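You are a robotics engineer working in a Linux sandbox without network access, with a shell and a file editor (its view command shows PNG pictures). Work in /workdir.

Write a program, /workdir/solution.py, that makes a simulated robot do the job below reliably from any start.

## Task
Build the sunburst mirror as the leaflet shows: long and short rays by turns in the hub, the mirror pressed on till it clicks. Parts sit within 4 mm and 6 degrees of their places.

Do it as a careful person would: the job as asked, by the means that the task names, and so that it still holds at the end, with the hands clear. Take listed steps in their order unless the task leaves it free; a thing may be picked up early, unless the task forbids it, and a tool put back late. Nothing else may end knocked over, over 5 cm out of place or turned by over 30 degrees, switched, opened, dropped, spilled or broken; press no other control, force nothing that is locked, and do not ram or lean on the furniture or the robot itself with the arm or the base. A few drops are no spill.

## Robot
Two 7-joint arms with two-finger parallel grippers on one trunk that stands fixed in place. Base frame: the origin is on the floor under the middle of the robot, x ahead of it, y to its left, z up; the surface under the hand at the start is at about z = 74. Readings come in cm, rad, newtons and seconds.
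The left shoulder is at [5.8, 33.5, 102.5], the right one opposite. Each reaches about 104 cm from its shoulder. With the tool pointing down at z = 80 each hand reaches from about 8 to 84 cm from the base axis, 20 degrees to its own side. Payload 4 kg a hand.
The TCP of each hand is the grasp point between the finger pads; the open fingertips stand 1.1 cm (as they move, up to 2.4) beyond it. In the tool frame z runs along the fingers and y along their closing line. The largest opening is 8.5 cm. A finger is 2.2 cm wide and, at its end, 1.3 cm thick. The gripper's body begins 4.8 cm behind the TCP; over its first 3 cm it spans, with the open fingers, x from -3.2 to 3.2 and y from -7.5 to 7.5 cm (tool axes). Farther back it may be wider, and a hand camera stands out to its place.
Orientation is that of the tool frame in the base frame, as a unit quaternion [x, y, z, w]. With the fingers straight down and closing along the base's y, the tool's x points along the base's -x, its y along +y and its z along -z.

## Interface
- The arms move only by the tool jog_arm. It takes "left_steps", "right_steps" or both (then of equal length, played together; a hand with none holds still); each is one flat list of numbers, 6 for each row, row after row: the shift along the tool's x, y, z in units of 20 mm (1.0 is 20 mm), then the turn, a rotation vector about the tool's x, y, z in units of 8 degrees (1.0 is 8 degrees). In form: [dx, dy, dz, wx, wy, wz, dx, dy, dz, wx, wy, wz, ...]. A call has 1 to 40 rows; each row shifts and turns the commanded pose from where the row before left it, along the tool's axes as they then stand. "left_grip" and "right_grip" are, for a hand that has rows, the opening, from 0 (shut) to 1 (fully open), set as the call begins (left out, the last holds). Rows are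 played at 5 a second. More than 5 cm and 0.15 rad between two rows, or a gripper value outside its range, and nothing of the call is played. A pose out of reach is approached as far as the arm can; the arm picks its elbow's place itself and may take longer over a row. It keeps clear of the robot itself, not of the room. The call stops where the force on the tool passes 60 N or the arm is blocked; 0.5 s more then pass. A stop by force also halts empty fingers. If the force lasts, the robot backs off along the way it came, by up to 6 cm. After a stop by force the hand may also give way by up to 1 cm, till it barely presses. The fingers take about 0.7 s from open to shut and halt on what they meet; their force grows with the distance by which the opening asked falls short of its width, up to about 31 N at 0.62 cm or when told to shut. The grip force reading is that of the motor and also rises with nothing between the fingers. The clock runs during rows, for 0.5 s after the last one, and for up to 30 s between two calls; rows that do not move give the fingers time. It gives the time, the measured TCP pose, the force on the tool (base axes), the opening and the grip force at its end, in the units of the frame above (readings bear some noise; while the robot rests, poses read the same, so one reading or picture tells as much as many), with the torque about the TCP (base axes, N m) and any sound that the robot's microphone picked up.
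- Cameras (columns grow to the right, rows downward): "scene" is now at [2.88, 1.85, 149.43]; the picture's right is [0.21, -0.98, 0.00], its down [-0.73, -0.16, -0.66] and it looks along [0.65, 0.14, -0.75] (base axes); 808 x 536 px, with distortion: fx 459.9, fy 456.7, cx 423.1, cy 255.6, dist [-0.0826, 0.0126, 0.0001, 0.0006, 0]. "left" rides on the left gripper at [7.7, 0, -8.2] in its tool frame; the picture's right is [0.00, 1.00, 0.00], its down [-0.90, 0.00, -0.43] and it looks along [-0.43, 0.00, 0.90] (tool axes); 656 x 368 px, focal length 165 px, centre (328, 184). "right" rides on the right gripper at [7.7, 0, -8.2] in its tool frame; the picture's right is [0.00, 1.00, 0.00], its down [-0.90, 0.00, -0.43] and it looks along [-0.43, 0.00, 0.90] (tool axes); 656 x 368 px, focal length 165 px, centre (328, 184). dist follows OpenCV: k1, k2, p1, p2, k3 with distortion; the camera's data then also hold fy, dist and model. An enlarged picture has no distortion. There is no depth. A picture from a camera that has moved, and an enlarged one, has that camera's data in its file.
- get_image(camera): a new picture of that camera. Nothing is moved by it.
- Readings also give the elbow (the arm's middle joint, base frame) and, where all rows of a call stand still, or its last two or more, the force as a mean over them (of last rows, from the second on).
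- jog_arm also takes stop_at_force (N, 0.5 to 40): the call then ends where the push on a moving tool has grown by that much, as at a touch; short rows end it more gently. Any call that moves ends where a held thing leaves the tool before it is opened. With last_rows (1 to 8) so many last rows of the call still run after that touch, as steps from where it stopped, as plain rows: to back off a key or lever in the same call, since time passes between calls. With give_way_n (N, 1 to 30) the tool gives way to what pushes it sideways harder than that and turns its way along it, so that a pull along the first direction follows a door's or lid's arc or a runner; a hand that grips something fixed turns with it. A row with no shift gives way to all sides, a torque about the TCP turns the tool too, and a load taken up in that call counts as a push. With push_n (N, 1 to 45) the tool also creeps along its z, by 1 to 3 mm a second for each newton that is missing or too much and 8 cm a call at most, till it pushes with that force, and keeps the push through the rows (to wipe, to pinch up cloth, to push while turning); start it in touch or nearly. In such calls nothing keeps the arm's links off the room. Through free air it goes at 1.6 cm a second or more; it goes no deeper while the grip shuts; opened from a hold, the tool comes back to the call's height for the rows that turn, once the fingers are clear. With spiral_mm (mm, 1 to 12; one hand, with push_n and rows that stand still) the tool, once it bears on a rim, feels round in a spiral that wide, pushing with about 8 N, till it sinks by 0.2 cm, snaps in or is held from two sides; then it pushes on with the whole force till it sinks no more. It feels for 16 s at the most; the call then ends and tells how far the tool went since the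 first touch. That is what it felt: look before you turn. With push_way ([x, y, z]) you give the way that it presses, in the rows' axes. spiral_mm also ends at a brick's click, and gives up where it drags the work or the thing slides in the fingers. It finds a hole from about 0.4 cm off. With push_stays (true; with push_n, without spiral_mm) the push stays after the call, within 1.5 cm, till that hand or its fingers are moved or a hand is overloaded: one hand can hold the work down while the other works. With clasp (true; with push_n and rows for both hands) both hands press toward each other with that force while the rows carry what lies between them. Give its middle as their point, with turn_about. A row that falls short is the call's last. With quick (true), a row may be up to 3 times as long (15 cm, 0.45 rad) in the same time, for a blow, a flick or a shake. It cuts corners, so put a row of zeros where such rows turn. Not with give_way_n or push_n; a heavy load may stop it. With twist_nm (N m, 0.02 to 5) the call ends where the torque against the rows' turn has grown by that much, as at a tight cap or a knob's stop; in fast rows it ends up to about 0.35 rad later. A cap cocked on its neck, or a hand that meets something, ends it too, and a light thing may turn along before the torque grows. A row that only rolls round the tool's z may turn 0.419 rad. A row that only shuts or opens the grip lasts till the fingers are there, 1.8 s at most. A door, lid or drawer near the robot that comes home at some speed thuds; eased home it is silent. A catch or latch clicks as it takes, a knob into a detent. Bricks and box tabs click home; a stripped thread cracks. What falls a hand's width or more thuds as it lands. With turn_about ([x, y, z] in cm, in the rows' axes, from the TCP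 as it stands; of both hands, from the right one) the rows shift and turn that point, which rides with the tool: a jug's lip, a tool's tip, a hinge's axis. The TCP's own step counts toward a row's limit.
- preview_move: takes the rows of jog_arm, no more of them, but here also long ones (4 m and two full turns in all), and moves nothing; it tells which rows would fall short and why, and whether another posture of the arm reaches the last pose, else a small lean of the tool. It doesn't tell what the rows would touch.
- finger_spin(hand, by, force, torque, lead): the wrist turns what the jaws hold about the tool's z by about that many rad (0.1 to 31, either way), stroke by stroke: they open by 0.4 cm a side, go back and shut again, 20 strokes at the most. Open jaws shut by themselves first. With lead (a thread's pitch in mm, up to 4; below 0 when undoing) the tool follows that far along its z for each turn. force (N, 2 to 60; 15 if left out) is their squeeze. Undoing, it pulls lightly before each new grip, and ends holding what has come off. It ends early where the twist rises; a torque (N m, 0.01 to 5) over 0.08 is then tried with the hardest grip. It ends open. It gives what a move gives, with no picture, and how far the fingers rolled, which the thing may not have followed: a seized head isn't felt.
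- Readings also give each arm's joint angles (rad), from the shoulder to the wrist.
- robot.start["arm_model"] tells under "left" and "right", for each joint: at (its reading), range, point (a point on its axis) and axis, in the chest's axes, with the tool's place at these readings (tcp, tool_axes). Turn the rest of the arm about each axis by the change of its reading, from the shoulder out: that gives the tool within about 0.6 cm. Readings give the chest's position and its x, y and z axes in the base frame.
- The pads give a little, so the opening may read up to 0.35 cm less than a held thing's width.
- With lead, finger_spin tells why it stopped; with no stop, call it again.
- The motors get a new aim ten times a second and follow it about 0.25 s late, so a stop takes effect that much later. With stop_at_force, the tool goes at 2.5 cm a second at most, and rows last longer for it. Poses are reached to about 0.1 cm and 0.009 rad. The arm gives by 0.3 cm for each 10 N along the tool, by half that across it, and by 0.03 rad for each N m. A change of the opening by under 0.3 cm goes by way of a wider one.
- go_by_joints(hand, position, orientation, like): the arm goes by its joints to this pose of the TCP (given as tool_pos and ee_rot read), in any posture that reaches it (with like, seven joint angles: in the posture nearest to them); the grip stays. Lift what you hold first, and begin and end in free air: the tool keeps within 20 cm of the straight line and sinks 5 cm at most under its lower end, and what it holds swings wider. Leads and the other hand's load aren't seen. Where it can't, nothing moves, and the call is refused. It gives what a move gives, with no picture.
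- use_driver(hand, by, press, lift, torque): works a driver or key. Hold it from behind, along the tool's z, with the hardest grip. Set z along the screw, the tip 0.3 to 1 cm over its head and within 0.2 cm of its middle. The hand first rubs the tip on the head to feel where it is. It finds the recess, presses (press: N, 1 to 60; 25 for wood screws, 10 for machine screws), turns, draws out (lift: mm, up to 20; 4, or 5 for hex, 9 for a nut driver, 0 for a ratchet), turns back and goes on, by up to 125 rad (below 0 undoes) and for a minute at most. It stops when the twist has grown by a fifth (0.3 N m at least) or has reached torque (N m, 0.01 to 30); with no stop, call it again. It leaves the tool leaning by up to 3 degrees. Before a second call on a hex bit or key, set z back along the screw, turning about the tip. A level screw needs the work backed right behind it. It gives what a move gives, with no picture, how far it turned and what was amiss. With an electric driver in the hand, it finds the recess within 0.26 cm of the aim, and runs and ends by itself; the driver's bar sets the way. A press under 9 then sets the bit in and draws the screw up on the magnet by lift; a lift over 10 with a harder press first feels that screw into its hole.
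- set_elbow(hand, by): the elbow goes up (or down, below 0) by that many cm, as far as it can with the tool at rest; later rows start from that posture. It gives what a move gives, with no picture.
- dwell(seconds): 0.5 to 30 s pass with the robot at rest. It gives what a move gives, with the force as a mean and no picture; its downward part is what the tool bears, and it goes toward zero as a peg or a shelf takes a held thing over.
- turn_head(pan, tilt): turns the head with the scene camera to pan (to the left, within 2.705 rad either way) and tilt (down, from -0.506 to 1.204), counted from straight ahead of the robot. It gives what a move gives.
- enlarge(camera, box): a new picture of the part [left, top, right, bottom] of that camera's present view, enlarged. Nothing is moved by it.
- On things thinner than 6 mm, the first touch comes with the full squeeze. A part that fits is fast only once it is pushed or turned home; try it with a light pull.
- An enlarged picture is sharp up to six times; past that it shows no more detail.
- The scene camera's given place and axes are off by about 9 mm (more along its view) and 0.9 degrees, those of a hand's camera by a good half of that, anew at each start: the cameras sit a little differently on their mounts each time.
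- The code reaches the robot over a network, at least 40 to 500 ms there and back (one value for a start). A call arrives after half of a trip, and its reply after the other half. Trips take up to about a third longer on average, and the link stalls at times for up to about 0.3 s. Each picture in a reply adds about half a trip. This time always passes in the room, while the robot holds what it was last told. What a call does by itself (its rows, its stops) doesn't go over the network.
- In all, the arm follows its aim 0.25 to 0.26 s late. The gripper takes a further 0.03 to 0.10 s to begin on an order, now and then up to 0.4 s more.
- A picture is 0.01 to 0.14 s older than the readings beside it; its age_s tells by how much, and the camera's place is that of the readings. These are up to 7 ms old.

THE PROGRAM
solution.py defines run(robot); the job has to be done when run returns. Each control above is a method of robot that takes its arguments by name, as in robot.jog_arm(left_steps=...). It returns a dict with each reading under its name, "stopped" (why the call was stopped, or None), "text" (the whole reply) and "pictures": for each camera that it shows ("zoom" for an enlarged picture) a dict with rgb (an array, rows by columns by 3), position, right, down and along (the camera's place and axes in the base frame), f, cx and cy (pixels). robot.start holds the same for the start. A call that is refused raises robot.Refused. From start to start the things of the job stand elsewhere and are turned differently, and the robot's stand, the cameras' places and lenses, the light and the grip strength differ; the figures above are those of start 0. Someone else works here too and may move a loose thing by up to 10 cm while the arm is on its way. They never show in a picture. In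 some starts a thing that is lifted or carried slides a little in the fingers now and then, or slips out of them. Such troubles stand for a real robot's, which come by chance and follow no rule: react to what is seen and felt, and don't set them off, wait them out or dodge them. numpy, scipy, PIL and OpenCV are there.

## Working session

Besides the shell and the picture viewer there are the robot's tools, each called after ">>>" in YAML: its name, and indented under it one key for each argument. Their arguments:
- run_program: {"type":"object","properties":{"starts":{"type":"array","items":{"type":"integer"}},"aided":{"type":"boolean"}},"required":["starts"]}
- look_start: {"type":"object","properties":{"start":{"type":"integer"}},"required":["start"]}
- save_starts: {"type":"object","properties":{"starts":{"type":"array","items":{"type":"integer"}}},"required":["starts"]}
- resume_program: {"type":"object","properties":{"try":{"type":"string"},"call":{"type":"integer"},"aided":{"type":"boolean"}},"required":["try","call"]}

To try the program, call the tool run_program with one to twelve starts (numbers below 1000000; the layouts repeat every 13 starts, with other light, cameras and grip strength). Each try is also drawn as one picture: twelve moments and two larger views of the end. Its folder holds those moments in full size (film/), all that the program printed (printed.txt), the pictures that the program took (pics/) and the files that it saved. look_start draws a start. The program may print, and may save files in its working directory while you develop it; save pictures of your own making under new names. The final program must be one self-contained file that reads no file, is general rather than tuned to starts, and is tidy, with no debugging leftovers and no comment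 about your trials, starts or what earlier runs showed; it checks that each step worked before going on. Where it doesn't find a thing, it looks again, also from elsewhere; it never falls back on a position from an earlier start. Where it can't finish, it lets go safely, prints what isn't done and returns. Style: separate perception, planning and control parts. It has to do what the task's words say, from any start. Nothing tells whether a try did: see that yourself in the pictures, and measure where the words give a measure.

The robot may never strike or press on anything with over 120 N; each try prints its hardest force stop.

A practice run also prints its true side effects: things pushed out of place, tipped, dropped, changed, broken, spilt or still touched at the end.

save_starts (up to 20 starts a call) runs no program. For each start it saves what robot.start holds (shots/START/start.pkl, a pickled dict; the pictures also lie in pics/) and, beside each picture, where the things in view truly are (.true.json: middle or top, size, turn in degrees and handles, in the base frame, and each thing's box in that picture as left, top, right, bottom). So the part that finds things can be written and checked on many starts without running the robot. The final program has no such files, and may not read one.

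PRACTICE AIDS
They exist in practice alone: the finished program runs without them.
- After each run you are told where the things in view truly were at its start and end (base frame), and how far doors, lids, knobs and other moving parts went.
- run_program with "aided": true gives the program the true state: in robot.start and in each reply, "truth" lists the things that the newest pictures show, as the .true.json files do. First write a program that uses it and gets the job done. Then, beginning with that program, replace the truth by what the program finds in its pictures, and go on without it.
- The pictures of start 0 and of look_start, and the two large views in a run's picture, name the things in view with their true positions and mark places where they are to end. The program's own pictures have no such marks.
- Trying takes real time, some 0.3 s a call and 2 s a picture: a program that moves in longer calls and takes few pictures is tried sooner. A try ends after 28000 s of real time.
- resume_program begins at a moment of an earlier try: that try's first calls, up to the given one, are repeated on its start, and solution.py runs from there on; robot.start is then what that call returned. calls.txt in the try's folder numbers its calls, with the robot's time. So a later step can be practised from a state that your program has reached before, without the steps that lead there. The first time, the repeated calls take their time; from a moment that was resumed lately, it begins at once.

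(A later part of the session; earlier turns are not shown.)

```bash
cd /workdir && cat src/c_planning.py
```

```text
# ======================================================================================
# Planning
# ======================================================================================

SIDES = {"left": 1, "right": -1}
SHOULDERS = {side: np.array([5.8, 33.5 * sign, 102.5]) for side, sign in SIDES.items()}
UPPER_ARM, FOREARM, HAND_LENGTH = 42.1, 31.4, 30.95
MAX_STRETCH = 72.4      # from the shoulder to the wrist
MAX_BEND = 1.97         # of the wrist
FULL_OPENING = 8.5
FINGERS_DOWN = np.diag([1.0, -1.0, -1.0, 1.0])
LEAFLET_BERTH = 12.0    # the hand turns and goes sideways only this far in front of the leaflet
NO_WAY = 100.0          # cost of a slot that cannot be filled


def ramp(value, start, end):
    return np.maximum((value - start) / (end - start), 0)


def tool_pose(position, yaw, pitch=0.0, roll=0.0):
    """Fingers down and the camera towards `yaw`; a positive pitch points the fingers that way."""
    return (make_pose(position, (0, 0, yaw)) @ make_pose(turn=(roll, 0, 0)) @ FINGERS_DOWN
            @ make_pose(turn=(0, pitch, 0)))


def bearing(side, point):
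    x, y = point[:2] - SHOULDERS[side][:2]
    return np.arctan2(y, x)


def nearer_side(point):
    return "left" if point[1] > 0 else "right"


def wrist_of(poses):
    return poses[..., :3, 3] - HAND_LENGTH * poses[..., :3, 2]


def posture(side, poses):
    """Stretch of the arm, bend of the wrist and spin of the hand, with the elbow up."""
    line = wrist_of(poses) - SHOULDERS[side]
    stretch = norm(line)
    span = np.minimum(stretch, UPPER_ARM + FOREARM - 0.01)[..., None]
    ahead = line / stretch[..., None]
    rise = UP - ahead * ahead[..., 2:]
    cosine = (span ** 2 + FOREARM ** 2 - UPPER_ARM ** 2) / (2 * span * FOREARM)
    forearm = ahead * cosine - rise / norm(rise)[..., None] * np.sqrt(1 - cosine ** 2)
    x, y, z = np.moveaxis(np.einsum("...ji,...j->...i", poses[..., :3, :3], forearm), -1, 0)
    return stretch, np.arccos(np.clip(z, -1, 1)), np.arctan2(y, x)


def elbow_up_joints(side, pose):
    """Joint angles of the usual posture for an upright tool."""
    stretch, bend, spin = posture(side, pose)
    elbow = np.arccos((stretch ** 2 - UPPER_ARM ** 2 - FOREARM ** 2) / (2 * UPPER_ARM * FOREARM))
    sign = -SIDES[side]
    return np.array([sign * bearing(side, wrist_of(pose)), np.pi - bend - elbow, 0, elbow, 0, bend,
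                     sign * spin])


def strain(side, poses):
    """Cost of the arm's posture at each tool pose; infinite where it is out of reach."""
    stretch, bend, spin = posture(side, poses)
    cost = 2 * ramp(stretch, 67, MAX_STRETCH) ** 2 + 1.5 * ramp(np.abs(spin), 2.7, np.pi)
    return np.where((stretch < MAX_STRETCH) & (bend < MAX_BEND), cost, np.inf)


def reachable(side, pose):
    """Whether the arm gets there, using up the margin that plans leave."""
    stretch, bend, _ = posture(side, pose)
    return stretch < MAX_STRETCH + 0.45 and bend < MAX_BEND + 0.04


def within_reach(side, pose):
    """The pose, leaned about the TCP as far as the arm needs it."""
    pose = pose.copy()
    for _ in range(50):
        if reachable(side, pose):
            break
        outward = bearing(side, wrist_of(pose))
        lean = make_pose(turn=DEG * np.array([np.sin(outward), -np.cos(outward), 0]))
        pose[:3, :3] = lean[:3, :3] @ pose[:3, :3]
    return pose


def park_pose(side):
    """Out of the scene camera's view of the table and out of the other arm's way."""
    position = np.array([33, 55 * SIDES[side], 92])
    return tool_pose(position, bearing(side, position))


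def overview_pose(side, point):
    """High over a point, so that the hand's camera sees all round it past the fingers."""
    return within_reach(side, tool_pose(point, bearing(side, point), 12 * DEG) @ make_pose((-10, 0, -19)))


def calibration_poses(side, point):
    """Turns and shifts of the hand that together show every error of its camera's mount."""
    return [within_reach(side, tool_pose(point, bearing(side, point) + spin * DEG, pitch * DEG)
                         @ make_pose((-5, aside, -8)))
            for spin, pitch, aside in ((-100, 15, 0), (0, -5, 8), (0, -5, -8), (100, 15, 0))]


def fingertip(opening):
    """How far the fingertips stand beyond the TCP."""
    return np.sqrt(32.5 - (opening / 2 - 0.6) ** 2) - 3.28


def hand_points(opening, width):
    """Points on the hand, in the tool frame, as it shuts from `opening` to `width`."""
    fingers = [(x, sign * (gap / 2 + y), fingertip(gap) - back)
               for gap in (opening, width) for sign in (1, -1) for x in (-1.1, 0, 1.1)
               for y, back in ((0, 0), (1.3, 0), (0, 1.2), (1.5, 1.2), (1.9, 2.6))]
    knuckles = [(x, sign * (opening / 2 + 3.5), -2) for x in (-1.7, 1.7) for sign in (1, -1)]
    body = [(x, y, -4.8) for x in (-3.2, 3.2) for y in (-7, -3.5, 0, 3.5, 7)]
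    camera = [(9.5, y, -8) for y in (-4.5, 0, 4.5)]
    return np.array(fingers + knuckles + body + camera)


def hand_pieces(opening):
    """The hand as convex pieces in the tool frame: what blocks a camera's view."""
    gap, tip = opening / 2, fingertip(opening)
    slices = ([(1.15, gap - 0.03, gap + 1.4, tip + 0.1), (1.15, gap - 0.03, gap + 2.2, tip - 3.8)],
              [(1.6, gap + 0.1, gap + 3.3, tip - 3.6), (2.0, 0.6, 5.5, -5.0)],
              [(2.0, 0, 4.5, -4.4), (3.7, 0, 4.5, -6.5)])
    return [np.array([(side * x, sign * y, z) for x, inner, outer, z in piece
                      for side in (1, -1) for y in (inner, outer)])
            for piece in slices for sign in (1, -1)]


def above(pose, points, floor):
    """The pose, raised till the points that ride with it are all above `floor`."""
    return shifted(pose, UP * max(floor - transform(pose, points)[:, 2].min(), 0))


def path(table, side, spin, start, goal, floor, points):
    """Waypoints from start to goal that keep these points of the hand and its load above `floor`.

    The hand turns the way that its last joint allows, and goes round in front of the leaflet.
    """
    def lean_and_yaw(pose):
        axis = np.cross(-UP, pose[:3, 2])
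        lean = axis / np.sinc(np.arccos(np.clip(-pose[2, 2], -1, 1)) / np.pi)
        return lean, yaw_of(make_pose(turn=-lean) @ pose)

    (first_lean, first_yaw), (last_lean, last_yaw) = lean_and_yaw(start), lean_and_yaw(goal)
    spin += wrap(posture(side, start)[2] - spin)
    last_spin = spin + wrap(posture(side, goal)[2] - spin)
    if abs(last_spin) > np.pi + 0.03 and abs(last_spin - spin) > 0.2:
        last_spin = wrap(last_spin)
    turn = last_spin - spin + bearing(side, wrist_of(goal)) - bearing(side, wrist_of(start))
    turn += wrap(last_yaw - first_yaw - turn)
    first, last = start[:3, 3], goal[:3, 3]
    if abs(turn) > 0.5 or abs(last[1] - first[1]) > 6:
        first, last = table.withdrawn(first, LEAFLET_BERTH), table.withdrawn(last, LEAFLET_BERTH)
    count = int(max(norm(last - first) / 4, (abs(turn) + norm(last_lean - first_lean)) / 0.13)) + 1
    between = [make_pose(first + share * (last - first), first_lean + share * (last_lean - first_lean))
               @ tool_pose((0, 0, 0), first_yaw + share * turn) for share in np.linspace(0, 1, count + 1)]
    return [within_reach(side, above(within_reach(side, pose), points, floor))
            for pose in [start] + between + [goal]] + [goal]


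@dataclass(frozen=True, eq=False)
class Grasp:
    """A way to take a part; both poses are those of the tool in the part's frame."""
    approach: np.ndarray    # as the fingers close
    hold: np.ndarray        # once the pads have squared the part
    width: float
    opening: float
    cost: float
    seats: bool             # whether the part can be put in its place from this hold
    plain: bool             # whether it is one for a part that lies free and flat


def make_grasp(point, yaw, pitch, roll, gap, width, opening, cost, seats, plain):
    """The fingers pass through `point` and end `gap` above the part's underside."""
    height = gap + 1.1 * abs(np.sin(pitch)) + (width / 2 + 1.3) * abs(np.sin(roll))
    square = tool_pose(point, yaw, pitch)
    tips = np.asarray(point) + square[:3, 2] * (height - point[2]) / square[2, 2]
    back = make_pose((0, 0, -fingertip(width)))
    cost += 1.5 * (pitch / (30 * DEG)) ** 2 + 2.5 * abs(roll) / (10 * DEG)
    return Grasp(tool_pose(tips, yaw, pitch, roll) @ back, tool_pose(tips, yaw, pitch) @ back,
                 width, opening, cost, seats, plain)


PITCHES = np.array([-30, -22, -12, 0, 12, 22, 32, 40]) * DEG


def ray_grasps(shape, on_body):
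    """Grasps across a ray's body, foot or head; it is seated by its body, with the camera over its tail."""
    head, head_radius, _ = shape.discs[-1]
    places = [(x, 1.4, cost) for x, cost in on_body] + [(0.7, 1.32, 3), (head, 2 * head_radius, 3)]
    grasps = []
    for (x, width, cost), yaw, pitch, roll, gap in itertools.product(
            places, (np.pi, 0), PITCHES, np.array([0, -7, 7, -14, 14]) * DEG, (0.25, 0.6, 0.95)):
        lift = gap + 2.7 * abs(np.sin(roll))
        if lift < 1.0 and lift + 1.1 * abs(np.sin(pitch)) < 1.3:
            grasps.append(make_grasp((x, 0, 1.45), yaw, pitch, roll, gap, width, width + 1.5,
                                     cost + 8 * (gap - 0.25), yaw == np.pi and x in dict(on_body),
                                     roll == 0 and gap == 0.25))
    return grasps


def round_grasps(z, gaps, width, opening, most_pitch):
    return [make_grasp((0, 0, z), yaw, pitch, 0, gap, width, opening, 10 * (gap - gaps[0]), True,
                       gap == gaps[0])
            for yaw in np.arange(0, 360, 20) * DEG for pitch in PITCHES for gap in gaps
            if abs(pitch) < most_pitch]


GRASPS = {LONG: ray_grasps(LONG, [(6.2, 0), (4.7, 0.5), (7.4, 0.8)]),
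          SHORT: ray_grasps(SHORT, [(4.55, 0)]),
          MIRROR: round_grasps(0.9, (0.45, 0.75), 5.8, 7.6, 35 * DEG),
          HUB: round_grasps(2.0, (1.65,), 0.9, 2.6, 25 * DEG)}


@dataclass
class Transfer:
    """Take a part with one hand and put it down at a goal."""
    side: str
    part: Part
    grasp: Grasp
    goal: np.ndarray
    cost: float
    seat: bool = False

    @property
    def approach(self):
        """The tool pose at which the fingers close."""
        return self.part.pose @ self.grasp.approach

    @property
    def hover(self):
        """The tool pose for the last look at the part."""
        return shifted(self.approach, 4.5 * UP)


class Bench(Table):
    """What is known of the board and the parts, and what follows from it."""

    def __init__(self, board, leaflet=None):
        super().__init__(board, leaflet)
        self.parts = []
        self.placed = Counter()     # how many of each kind have been seated
        self.misses = Counter()     # how often each way of doing something has gone wrong

    def nearest(self, shape, point, within):
        parts = [part for part in self.of_kind(shape) if norm(part.middle - point) < within]
        return min(parts, key=lambda part: norm(part.middle - point), default=None)

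    def of_kind(self, shape):
        return [part for part in self.parts if part.shape is shape]

    @property
    def missing(self):
        return {shape: count - len(self.of_kind(shape)) for shape, count in KIT.items()
                if len(self.of_kind(shape)) < count}

    @property
    def hub(self):
        return next(iter(self.of_kind(HUB)), None)

    def skyline(self, but=None):
        return footprints(part for part in self.parts if part is not but)[:, 2].max(initial=BOARD_Z + TALLEST)

    def slot_of(self, part):
        return round((yaw_of(part.pose) - yaw_of(self.hub.pose)) / SLOT_ANGLE) % 8

    def place_for(self, part):
        """The place on the hub that is nearest to a part as it is turned."""
        if part.shape is MIRROR:
            return level_pose(*self.hub.pose[:2, 3], self.hub.pose[2, 3] + HUB_TOP, yaw_of(part.pose))
        return seat_pose(self.hub.pose, self.slot_of(part))

    def misfit(self, part):
        """Distance and angle between a part and its place."""
        place = self.place_for(part)
        return (norm(part.middle - transform(place, part.shape.middle)),
                norm(turn_of(inverse(place) @ part.pose)))

    def sits_well(self, part):
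        distance, angle = self.misfit(part)
        return distance < 0.4 and angle < 6 * DEG

    def seated(self):
        return [part for part in self.parts if part.seated]

    def loose(self):
        return [part for part in self.parts if part.shape is not HUB and not part.seated]

    def note_seated(self, part, seated=True):
        part.seated = seated
        self.placed[part.shape] = sum(other.seated for other in self.of_kind(part.shape))

    def recount(self):
        """Knows seated parts again that were lost from sight or have moved with the hub."""
        for shape, count in self.placed.items() if self.hub else ():
            parts = sorted(self.of_kind(shape), key=lambda part: (not part.seated, self.misfit(part)))
            for part in parts[:count]:
                distance, angle = self.misfit(part)
                part.seated = part.seated or distance < 0.8 and angle < 10 * DEG

    def moving_with(self, part):
        return [part] + (self.seated() if part.shape is HUB else [])

    def move(self, part, pose):
        """Notes a part's new pose; what is seated in the hub goes along with it."""
        change = pose @ inverse(part.pose)
        for moved in self.moving_with(part):
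            moved.pose = change @ moved.pose

    def crowding(self, poses, opening, width, ignore):
        """Cost of the hand's nearness to other things at each pose; infinite where it touches."""
        points = np.einsum("nij,mj->nmi", poses[:, :3, :3], hand_points(opening, width)) + poses[:, None, :3, 3]
        discs = footprints(part for part in self.parts if part not in ignore)
        discs = discs[norm(discs[:, None, :2] - poses[:, :2, 3]).min(1) < discs[:, 3] + 12]
        gaps = np.maximum(norm(points[..., None, :2] - discs[:, :2]) - discs[:, 3], points[..., 2:] - discs[:, 2])
        gap = gaps.min((1, 2), initial=9)
        height = (points[..., 2] - self.ground(points)).min(1)
        room = self.leaflet_gap(points)
        cost = 3 * ramp(gap, 0.6, 0.1) ** 2 + ramp(room, 3, 1.5)
        return np.where((gap > 0.1) & (height > 0.05) & (room > 0.5), cost, np.inf)

    def widest_opening(self, pose, least):
        """How far the fingers can open at a pose and still keep off the leaflet."""
        room = self.leaflet_gap(transform(pose, hand_points(FULL_OPENING, FULL_OPENING)))
        return np.clip(FULL_OPENING + 2 * (room - 2), least, FULL_OPENING)

    def hand_costs(self, side, poses, grasps, ignore):
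        """Cost of having the hand at each pose, opened for the matching grasp."""
        costs = strain(side, poses)
        sizes = np.array([(grasp.opening, grasp.width) for grasp in grasps])
        for size in np.unique(sizes, axis=0):
            chosen = np.isfinite(costs) & (sizes == size).all(1)
            if chosen.any():
                costs[chosen] += self.crowding(poses[chosen], *size, ignore)
        return costs

    def ways_to_take(self, side, part, grasps):
        """The grasps that the hand can use on a part, each with its cost."""
        costs = self.hand_costs(side, part.pose @ np.array([grasp.approach for grasp in grasps]), grasps,
                                self.moving_with(part))
        return [(grasp, cost + grasp.cost + 2 * self.misses[side, grasp])
                for grasp, cost in zip(grasps, costs) if np.isfinite(cost)]

    def effort_to_take(self, part):
        ways = [way for side in SIDES for way in self.ways_to_take(side, part, seating_grasps(part.shape))]
        return min((cost for _, cost in ways), default=NO_WAY)

    def in_lane(self, shape, goal, but, margin):
        """The loose parts that lie within `margin` of where a part of this shape is to go."""
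        lane = Part(shape, goal).footprint()
        return [part for part in self.loose() if part is not but and spacing(lane, part.footprint()) < margin]

    def blockers(self, shape, goal, but=None):
        """The loose parts that lie where a part of this shape is to go, or that it would hem in."""
        later = Bench(self.board, self.leaflet)
        later.parts = [Part(shape, goal)] + [part for part in self.parts if part is not but]
        later.misses = self.misses
        touched = self.in_lane(shape, goal, but, 0.5)
        return touched + [part for part in self.in_lane(shape, goal, but, 3.5) if part not in touched
                          and later.effort_to_take(part) > self.effort_to_take(part) + 4]


def seat_pose(hub_pose, slot):
    return hub_pose @ level_pose(0, 0, 0, slot * SLOT_ANGLE) @ make_pose((SEAT_RADIUS, 0, 0))


def cheapest(transfers):
    return min((transfer for transfer in transfers if transfer and np.isfinite(transfer.cost)),
               key=lambda transfer: transfer.cost, default=None)


def seating_grasps(shape, plain=False):
    return [grasp for grasp in GRASPS[shape] if grasp.seats and (grasp.plain or not plain)]


def slot_kinds(bench, hub_poses):
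    """For each hub pose: the cost of filling its open slots, and whether the odd ones are for long rays."""
    seated = {bench.slot_of(part): part.shape for part in bench.seated() if part.shape in RAYS}
    costs = np.zeros((2, len(hub_poses)))
    for slot, shape in itertools.product(range(8), RAYS):
        odd = (slot + (shape is SHORT)) % 2
        if slot in seated:
            costs[odd] += 0 if seated[slot] is shape else 1000
            continue
        seats = seat_pose(hub_poses, slot)
        reach = np.min([strain(side, seats @ grasp.hold) + grasp.cost
                        for side in SIDES for grasp in seating_grasps(shape, plain=True)], 0)
        # A ray stays in its slot only while its weight rests on the board.
        bearing_point = seats[:, :3, 3] + seats[:, :3, 0] * 1.42 * shape.radius
        costs[odd] += np.where(bench.on_board(bearing_point) > 0, np.minimum(reach, NO_WAY), NO_WAY)
    return costs.min(0), costs.argmin(0)


def open_places(bench, shape):
    """The poses that a part of this kind can still be seated at."""
    hub = bench.hub.pose
    if shape is MIRROR:
        return [level_pose(*hub[:2, 3], hub[2, 3] + HUB_TOP, yaw) for yaw in np.arange(0, 360, 20) * DEG]
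    first = (slot_kinds(bench, hub[None])[1][0] + (shape is SHORT)) % 2
    taken = [bench.slot_of(part) for part in bench.seated() if part.shape in RAYS]
    return [seat_pose(hub, slot) for slot in range(first, 8, 2) if slot not in taken]


def next_kind(bench):
    """The kind of part that the leaflet has next, or None when all are seated."""
    seated = [part.shape for part in bench.seated()]
    return next((shape for shape in (LONG, SHORT, MIRROR) if seated.count(shape) < KIT[shape]), None)


def seating_costs(bench, side, part, grasps, goals):
    """Cost of seating a part at each goal (rows) from each grasp (columns)."""
    holds = np.array([grasp.hold for grasp in grasps])
    return np.array([bench.hand_costs(side, goal @ holds, grasps, [part]) for goal in goals])


def plan_seating(bench, side, part, goals):
    """The best way to take a part straight to one of the goals."""
    goals = [goal for goal in goals if not bench.blockers(part.shape, goal, but=part)]
    ways = bench.ways_to_take(side, part, seating_grasps(part.shape))
    if not goals or not ways:
        return None
    grasps, costs = zip(*ways)
    costs = seating_costs(bench, side, part, grasps, goals) + costs
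    row, column = np.unravel_index(costs.argmin(), costs.shape)
    return Transfer(side, part, grasps[column], goals[row], costs.min(), seat=True)


def free_spots(bench, part, keep_out=NOWHERE):
    """Poses on the board where a part leaves the fingers room all round, with their costs."""
    x, y, yaw = np.mgrid[-13:13.1:2, -32:32.1:2, 0:360:30].reshape(3, -1)
    spots = np.tile(np.eye(4), (len(x), 1, 1))
    spots[:, :3, :3] = Rotation.from_rotvec(np.outer(yaw * DEG, UP)).as_matrix()
    spots[:, :2, 3] = np.c_[x, y]
    spots = bench.board @ spots @ make_pose(-part.shape.middle * [1, 1, 0])
    along, radius, _ = part.shape.discs.T
    centres = spots[:, None, :3, 3] + spots[:, None, :3, 0] * along[:, None]
    discs = np.dstack([centres, np.broadcast_to(radius, centres.shape[:2])])
    gap = spacing(discs, footprints(other for other in bench.parts if other is not part))
    free = (gap > 2.7) & (spacing(discs, keep_out) > 0) & ((bench.on_board(centres) - radius).min(1) > 0.3)
    costs = 3 + ramp(gap, 4, 2.7) + 0.04 * norm(centres.mean(1) - part.middle) + ramp(x, 0, 10)
    return spots[free], costs[free]


def plan_set_aside(bench, side, part, keep_out=NOWHERE, worst_onward=np.inf):
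    """The best way to lay a part on a free spot from which either hand can seat it."""
    spots, costs = free_spots(bench, part, keep_out)
    ways = sorted(bench.ways_to_take(side, part, GRASPS[part.shape]), key=lambda way: way[1])[:60]
    if not len(spots) or not ways:
        return None
    onward = np.full(len(spots), worst_onward)
    grasps, goals = seating_grasps(part.shape, plain=True), open_places(bench, part.shape)
    goals = [goal for goal in goals if not bench.blockers(part.shape, goal, but=part)]
    for seater in SIDES if goals else ():
        for grasp, cost in zip(grasps, seating_costs(bench, seater, part, grasps, goals).min(0)):
            if np.isfinite(cost):
                onward = np.minimum(onward, strain(seater, spots @ grasp.approach) + grasp.cost + cost)
    costs = np.array([strain(side, spots @ grasp.hold) + cost for grasp, cost in ways]) + costs + onward
    row, column = np.unravel_index(costs.argmin(), costs.shape)
    return Transfer(side, part, ways[row][0], spots[column], costs.min())


def pitch_of(pose):
    return np.arcsin(pose[2, 0])


def can_seat(bench, side, part, grasp, pose):
    """Whether the hand can bring its load to this tool pose without touching anything else."""
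    crowding = bench.crowding(shifted(pose, 0.4 * UP)[None], grasp.opening, grasp.width, [part])[0]
    return (reachable(side, pose) and np.isfinite(crowding)
            and PITCHES[0] - 5 * DEG < pitch_of(pose) < PITCHES[-1] + 8 * DEG)


def level_hold(hold):
    """A hold as near to this one as lets the hand put its load down: not pitched too steeply."""
    pitch = pitch_of(hold)
    return hold @ make_pose(turn=(0, np.clip(pitch, PITCHES[0], PITCHES[-1]) - pitch, 0))


def plan_put_down(bench, side, part, hold):
    """A free spot for a part that the hand already holds, or None."""
    spots, costs = free_spots(bench, part)
    costs = costs + strain(side, spots @ level_hold(hold))
    return spots[costs.argmin()] if np.isfinite(costs).any() else None


def star_zone(hub_pose):
    """Footprint of the finished sunburst, with room for a finger all round."""
    return np.array([[*hub_pose[:3, 3], SEAT_RADIUS + 2 * LONG.radius + 2.5]])


def better_hub_pose(bench):
    """Where to slide the hub so that all slots can be filled, and the parts that are in the way."""
    hub = bench.hub
    poses = np.array([level_pose(*hub.pose[:2, 3] + [x, y], BOARD_Z, yaw_of(hub.pose) + turn * DEG)
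                      for x, y, turn in itertools.product(np.arange(-14, 15, 2), np.arange(-8, 9, 2), (0, -15, 15))])
    costs = (slot_kinds(bench, poses)[0] + 0.7 * norm(poses[:, :2, 3] - hub.pose[:2, 3])
             + 4 * ramp(bench.on_board(poses[:, :3, 3]), 11.5, 9.5))
    choices = []
    for index in np.argsort(costs)[:30]:
        step = inverse(hub.pose) @ poses[index]
        moves = [hub.pose @ make_pose(share * step[:3, 3], share * turn_of(step)) @ inverse(hub.pose)
                 for share in np.linspace(0.2, 1, 5)]
        swept = footprints(Part(part.shape, move @ part.pose) for move in moves for part in bench.moving_with(hub))
        in_way = [part for part in bench.loose() if spacing(part.footprint(), swept) < 0.3]
        choices.append((costs[index] + 8 * len(in_way), poses[index], in_way))
    return min(choices, key=lambda choice: choice[0])[1:]


def plan_hub_slide(bench, side, goal):
    return cheapest(Transfer(side, bench.hub, grasp, goal, cost + strain(side, goal @ grasp.hold))
                    for grasp, cost in bench.ways_to_take(side, bench.hub, GRASPS[HUB]))


def vantage(bench, side, pose):
    """A tool pose above and beside a grasp, on the side away from the leaflet."""
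    return max((within_reach(side, pose @ make_pose((-3, y, -8))) for y in (-3, 3)),
               key=lambda pose: bench.leaflet_gap(transform(pose, hand_points(FULL_OPENING, FULL_OPENING))))


def calibration_target(bench, side):
    """The hub if the hand can get round it, else the nearest ray that lies well on the board."""
    def effort(part):
        return norm((part.middle - SHOULDERS[side])[:2]) - 20 * (part.shape is HUB) + 4 * bench.misses[side, part.shape]

    flat = [part for part in bench.parts if part.shape is not MIRROR and tilt_of(part.pose) < 3 * DEG
            and bench.on_board(part.footprint()[:, :3]).min() > 0.5 + 3 * (part.shape is HUB)]
    return min(flat, key=effort, default=None)


def next_transfer(bench, sides=tuple(SIDES), only=None):
    """The next thing to move, or None; `sides` and `only` narrow the hands and the part."""
    def best(plan, parts, *details):
        return cheapest(plan(bench, side, part, *details) for side in sides for part in parts
                        if only in (None, part))

    shape, zone = next_kind(bench), star_zone(bench.hub.pose)
    if shape is None:
        return None
    if shape in RAYS and slot_kinds(bench, bench.hub.pose[None])[0][0] >= NO_WAY:
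        goal, in_way = better_hub_pose(bench)
        if in_way:
            return best(plan_set_aside, in_way, np.vstack([zone, star_zone(goal)]), 15.0)
        return cheapest(plan_hub_slide(bench, side, goal) for side in sides if only in (None, bench.hub))
    parts = [part for part in bench.loose() if part.shape is shape]
    goals = open_places(bench, shape)
    transfer = best(plan_seating, parts, goals)
    if transfer is None or transfer.cost > 9:
        transfer = cheapest([transfer, best(plan_set_aside, parts)])
    if transfer:
        return transfer
    blockers = [part for goal in goals for part in bench.blockers(shape, goal)]
    in_way = [part for part in bench.loose() if part in blockers
              or any(part in bench.in_lane(shape, other.pose, other, 2.5) for other in parts)]
    return best(plan_set_aside, in_way, zone, 15.0) or best(plan_set_aside, in_way + parts, NOWHERE, 15.0)
```

```bash
cd /workdir && cat src/d_control.py
```

```text
# ======================================================================================
# Control
# ======================================================================================

ROW_SHIFT, ROW_TURN, MAX_ROWS = 2.0, 8 * DEG, 40
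STILL = [0.0] * 6
CAMERA_IN_TOOL = make_pose((7.7, 0, -8.15), (0, -25.5 * DEG, 0)) @ level_pose(0, 0, 0, np.pi / 2)
SCATTER = 0.045         # of the tool about its commanded pose


class Setback(Exception):
    """A step did not go as planned; the bench has to be looked at again."""


class Link:
    """Passes calls on to the robot and listens in every reply for the mirror's click."""

    def __init__(self, robot):
        self.robot = robot
        self.start = robot.start
        self.clicked = False

    def call(self, name, **arguments):
        try:
            reply = getattr(self.robot, name)(**arguments)
        except self.robot.Refused as refusal:
            raise Setback(f"{name} was refused ({refusal})") from refusal
        self.clicked |= any(line.startswith("heard") and ("snap" in line or "click" in line)
                            for line in reply["text"].splitlines())
        return reply


class Camera:
    """Takes enlarged pictures and keeps the corrections of its mount and its colours."""

    def __init__(self, link, name):
        self.link, self.name = link, name
        self.mount = np.eye(4)
        picture = link.start["pictures"][name]
        self.first_pose, self.cast = camera_pose(picture), colour_cast(picture)
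        self.focal, self.centre = picture["f"], np.array([picture["cx"], picture["cy"]])
        self.size = np.array(picture["rgb"].shape[1::-1])

    def view_of(self, points, given):
        """A view of these points from the camera at its given pose."""
        local = transform(inverse(given @ self.mount), points)
        pixels = self.centre + self.focal * local[:, :2] / np.maximum(local[:, 2:], 1)
        low = np.clip(pixels.min(0), 0, self.size - 40)
        high = np.clip(pixels.max(0), low + 40, self.size)
        reply = self.link.call("enlarge", camera=self.name, box=[int(edge) for edge in (*low, *high)])
        return View(reply["pictures"]["zoom"], self.mount, self.cast)


class Head:
    """The head with the scene camera."""

    def __init__(self, link):
        self.link = link
        self.camera = Camera(link, "scene")
        self.pose = self.camera.first_pose

    def face(self, point):
        x, y, z = point - self.pose[:3, 3]
        pan, tilt = np.arctan2(y, x), min(np.arctan2(-z, np.hypot(x, y)), 1.2)
        self.link.call("turn_head", pan=float(pan), tilt=float(tilt))
        self.pose = camera_pose(self.link.call("get_image", camera="scene")["pictures"]["scene"])

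    def look(self, area):
        (x0, y0), (x1, y1) = area
        return self.camera.view_of([(x, y, BOARD_Z) for x in (x0, x1) for y in (y0, y1)], self.pose)


class Arm:
    """One arm with its hand and camera."""

    def __init__(self, link, side, table):
        self.link, self.side, self.table = link, side, table
        self.camera = Camera(link, side)
        self.reply = link.start
        self.aim = self.measured        # estimate of the commanded pose
        self.doubt = 1.0                # variance of that estimate
        self.load = None                # the part in the hand
        self.grasp = None               # the way it was taken
        self.hold = None                # the tool's pose in that part's frame

    def reading(self, name):
        return self.reply[f"{self.side}_{name}"]

    @property
    def measured(self):
        return make_pose(self.reading("tool_pos"), Rotation.from_quat(self.reading("ee_rot")).as_rotvec())

    @property
    def opening(self):
        return self.reading("gripper_width")

    @property
    def points(self):
        """Points of the hand and its load, in the tool frame."""
        points = hand_points(self.opening, self.opening)
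        if self.load:
            points = np.vstack([points, transform(inverse(self.hold), np.vstack(self.load.shape.solids))])
        return points

    def jog(self, rows, opening=None, **options):
        options[f"{self.side}_steps"] = [float(number) for row in rows for number in row]
        if opening is not None:
            options[f"{self.side}_grip"] = float(np.clip(opening / FULL_OPENING, 0, 1))
        self.reply = self.link.call("jog_arm", **options)

    def follow(self, waypoints, stride=4.0, **options):
        """Moves through the waypoints in straight lines; returns whether the last was reached."""
        rows, start = [], self.aim
        for waypoint in waypoints:
            step = inverse(self.aim) @ waypoint
            shift, turn = step[:3, 3], turn_of(step)
            count = int(np.ceil(max(norm(shift) / stride, norm(turn) / 0.14) - 1e-4))
            for done in range(count):
                turned = Rotation.from_rotvec(-turn * done / count)
                rows.append([*turned.apply(shift) / count / ROW_SHIFT, *turn / count / ROW_TURN])
            self.aim = waypoint.copy()
        way = inverse(start) @ self.aim
        self.doubt += 0.01 ** 2 + (0.003 * norm(way[:3, 3]) + 0.08 * norm(turn_of(way))) ** 2
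        rows += [STILL, STILL]
        for first in range(0, len(rows), MAX_ROWS):
            self.jog(rows[first:first + MAX_ROWS], **options)
            if self.reply["stopped"]:
                break
        arrived = self.settle()
        self.check_load()
        return arrived and not self.reply["stopped"]

    def check_load(self):
        if self.load and self.opening < self.grasp.width - 0.45:
            name, self.load = self.load.shape.name, None
            raise Setback(f"the {name} slipped out of the {self.side} hand")

    def settle(self):
        """Takes over the measured pose as far as it departs from the aim; true if it hardly does."""
        drift = self.measured[:3, 3] - self.aim[:3, 3]
        twist = norm(turn_of(inverse(self.aim) @ self.measured))
        if twist > 0.025 or norm(drift[:2]) > 0.3:
            self.aim, self.doubt = self.measured, 1.0
        elif self.reply["stopped"] or abs(drift[2]) > 0.25:
            self.aim = shifted(self.aim, UP * drift)
        return norm(drift) < 0.45 and twist < 0.035

    def move(self, goal, **options):
        if not self.follow([goal], **options):
            raise Setback(f"the {self.side} arm was held up")

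    def travel(self, goal, floor):
        """Goes to a pose over everything that is lower than `floor`."""
        for _ in range(3):
            spin = -SIDES[self.side] * self.reading("joint angles")[6]
            if self.follow(path(self.table, self.side, spin, self.aim, goal, floor, self.points)):
                return
            if norm(self.reading("force")) > 10:
                break
        raise Setback(f"the {self.side} arm did not get through")

    def lower(self, goal, force=4.0, stride=0.2):
        """Feels its way down to a pose; returns how far above it the hand stopped."""
        self.follow([goal], stride, stop_at_force=force)
        return self.aim[2, 3] - goal[2, 3]

    def feel_round(self, radius):
        """Bears lightly down while circling twice, so that a load on a rim drops into its hole."""
        loop = np.vstack([circle(radius, 8)] * 2) * np.minimum(np.arange(16) / 3, 1)[:, None]
        steps = np.diff(at_height(np.vstack([loop, (0, 0)]), 0), axis=0) @ self.aim[:3, :3]
        self.jog([[*step / ROW_SHIFT, 0, 0, 0] for step in steps] + [STILL] * 2,
                 push_n=3, push_way=(-self.aim[2, :3]).tolist())
        self.aim, self.doubt = self.measured, 1.0
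        self.check_load()

    def rise(self, height):
        self.follow([within_reach(self.side, shifted(self.aim, UP * height))], stride=0.7)

    def grip(self, opening):
        self.jog([STILL], opening)
        self.jog([STILL] * 2)

    def let_go(self):
        self.load = None
        self.grip(self.grasp.opening)
        self.rise(3)

    def park(self, floor):
        """Goes out of the way, and there into its usual posture."""
        goal = park_pose(self.side)
        joints = elbow_up_joints(self.side, goal)
        if self.aim[2, 3] < 100 and norm(self.aim[:3, 3] - goal[:3, 3]) > 3:
            self.travel(goal, floor)
        if np.abs(self.reading("joint angles") - joints).max() > 0.6:
            self.reply = self.link.call(
                "go_by_joints", hand=self.side, position=goal[:3, 3].tolist(), like=joints.tolist(),
                orientation=Rotation.from_matrix(goal[:3, :3]).as_quat().tolist())
            self.aim, self.doubt = self.measured, 1.0
        if norm(self.aim[:3, 3] - goal[:3, 3]) > 3:
            self.travel(goal, floor)

    def look(self, points):
        """A view of these points from the hand's camera, which also tells where the tool is."""
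        view = self.camera.view_of(points, self.aim @ CAMERA_IN_TOOL)
        view.tool = view.given @ inverse(CAMERA_IN_TOOL)
        view.hidden = [transform(view.tool, piece) for piece in hand_pieces(self.opening)]
        error = inverse(self.aim) @ view.tool
        gain = self.doubt / (self.doubt + SCATTER ** 2)
        self.aim = self.aim @ make_pose(gain * error[:3, 3], max(gain, 0.5) * turn_of(error))
        self.doubt *= 1 - gain
        return view
```

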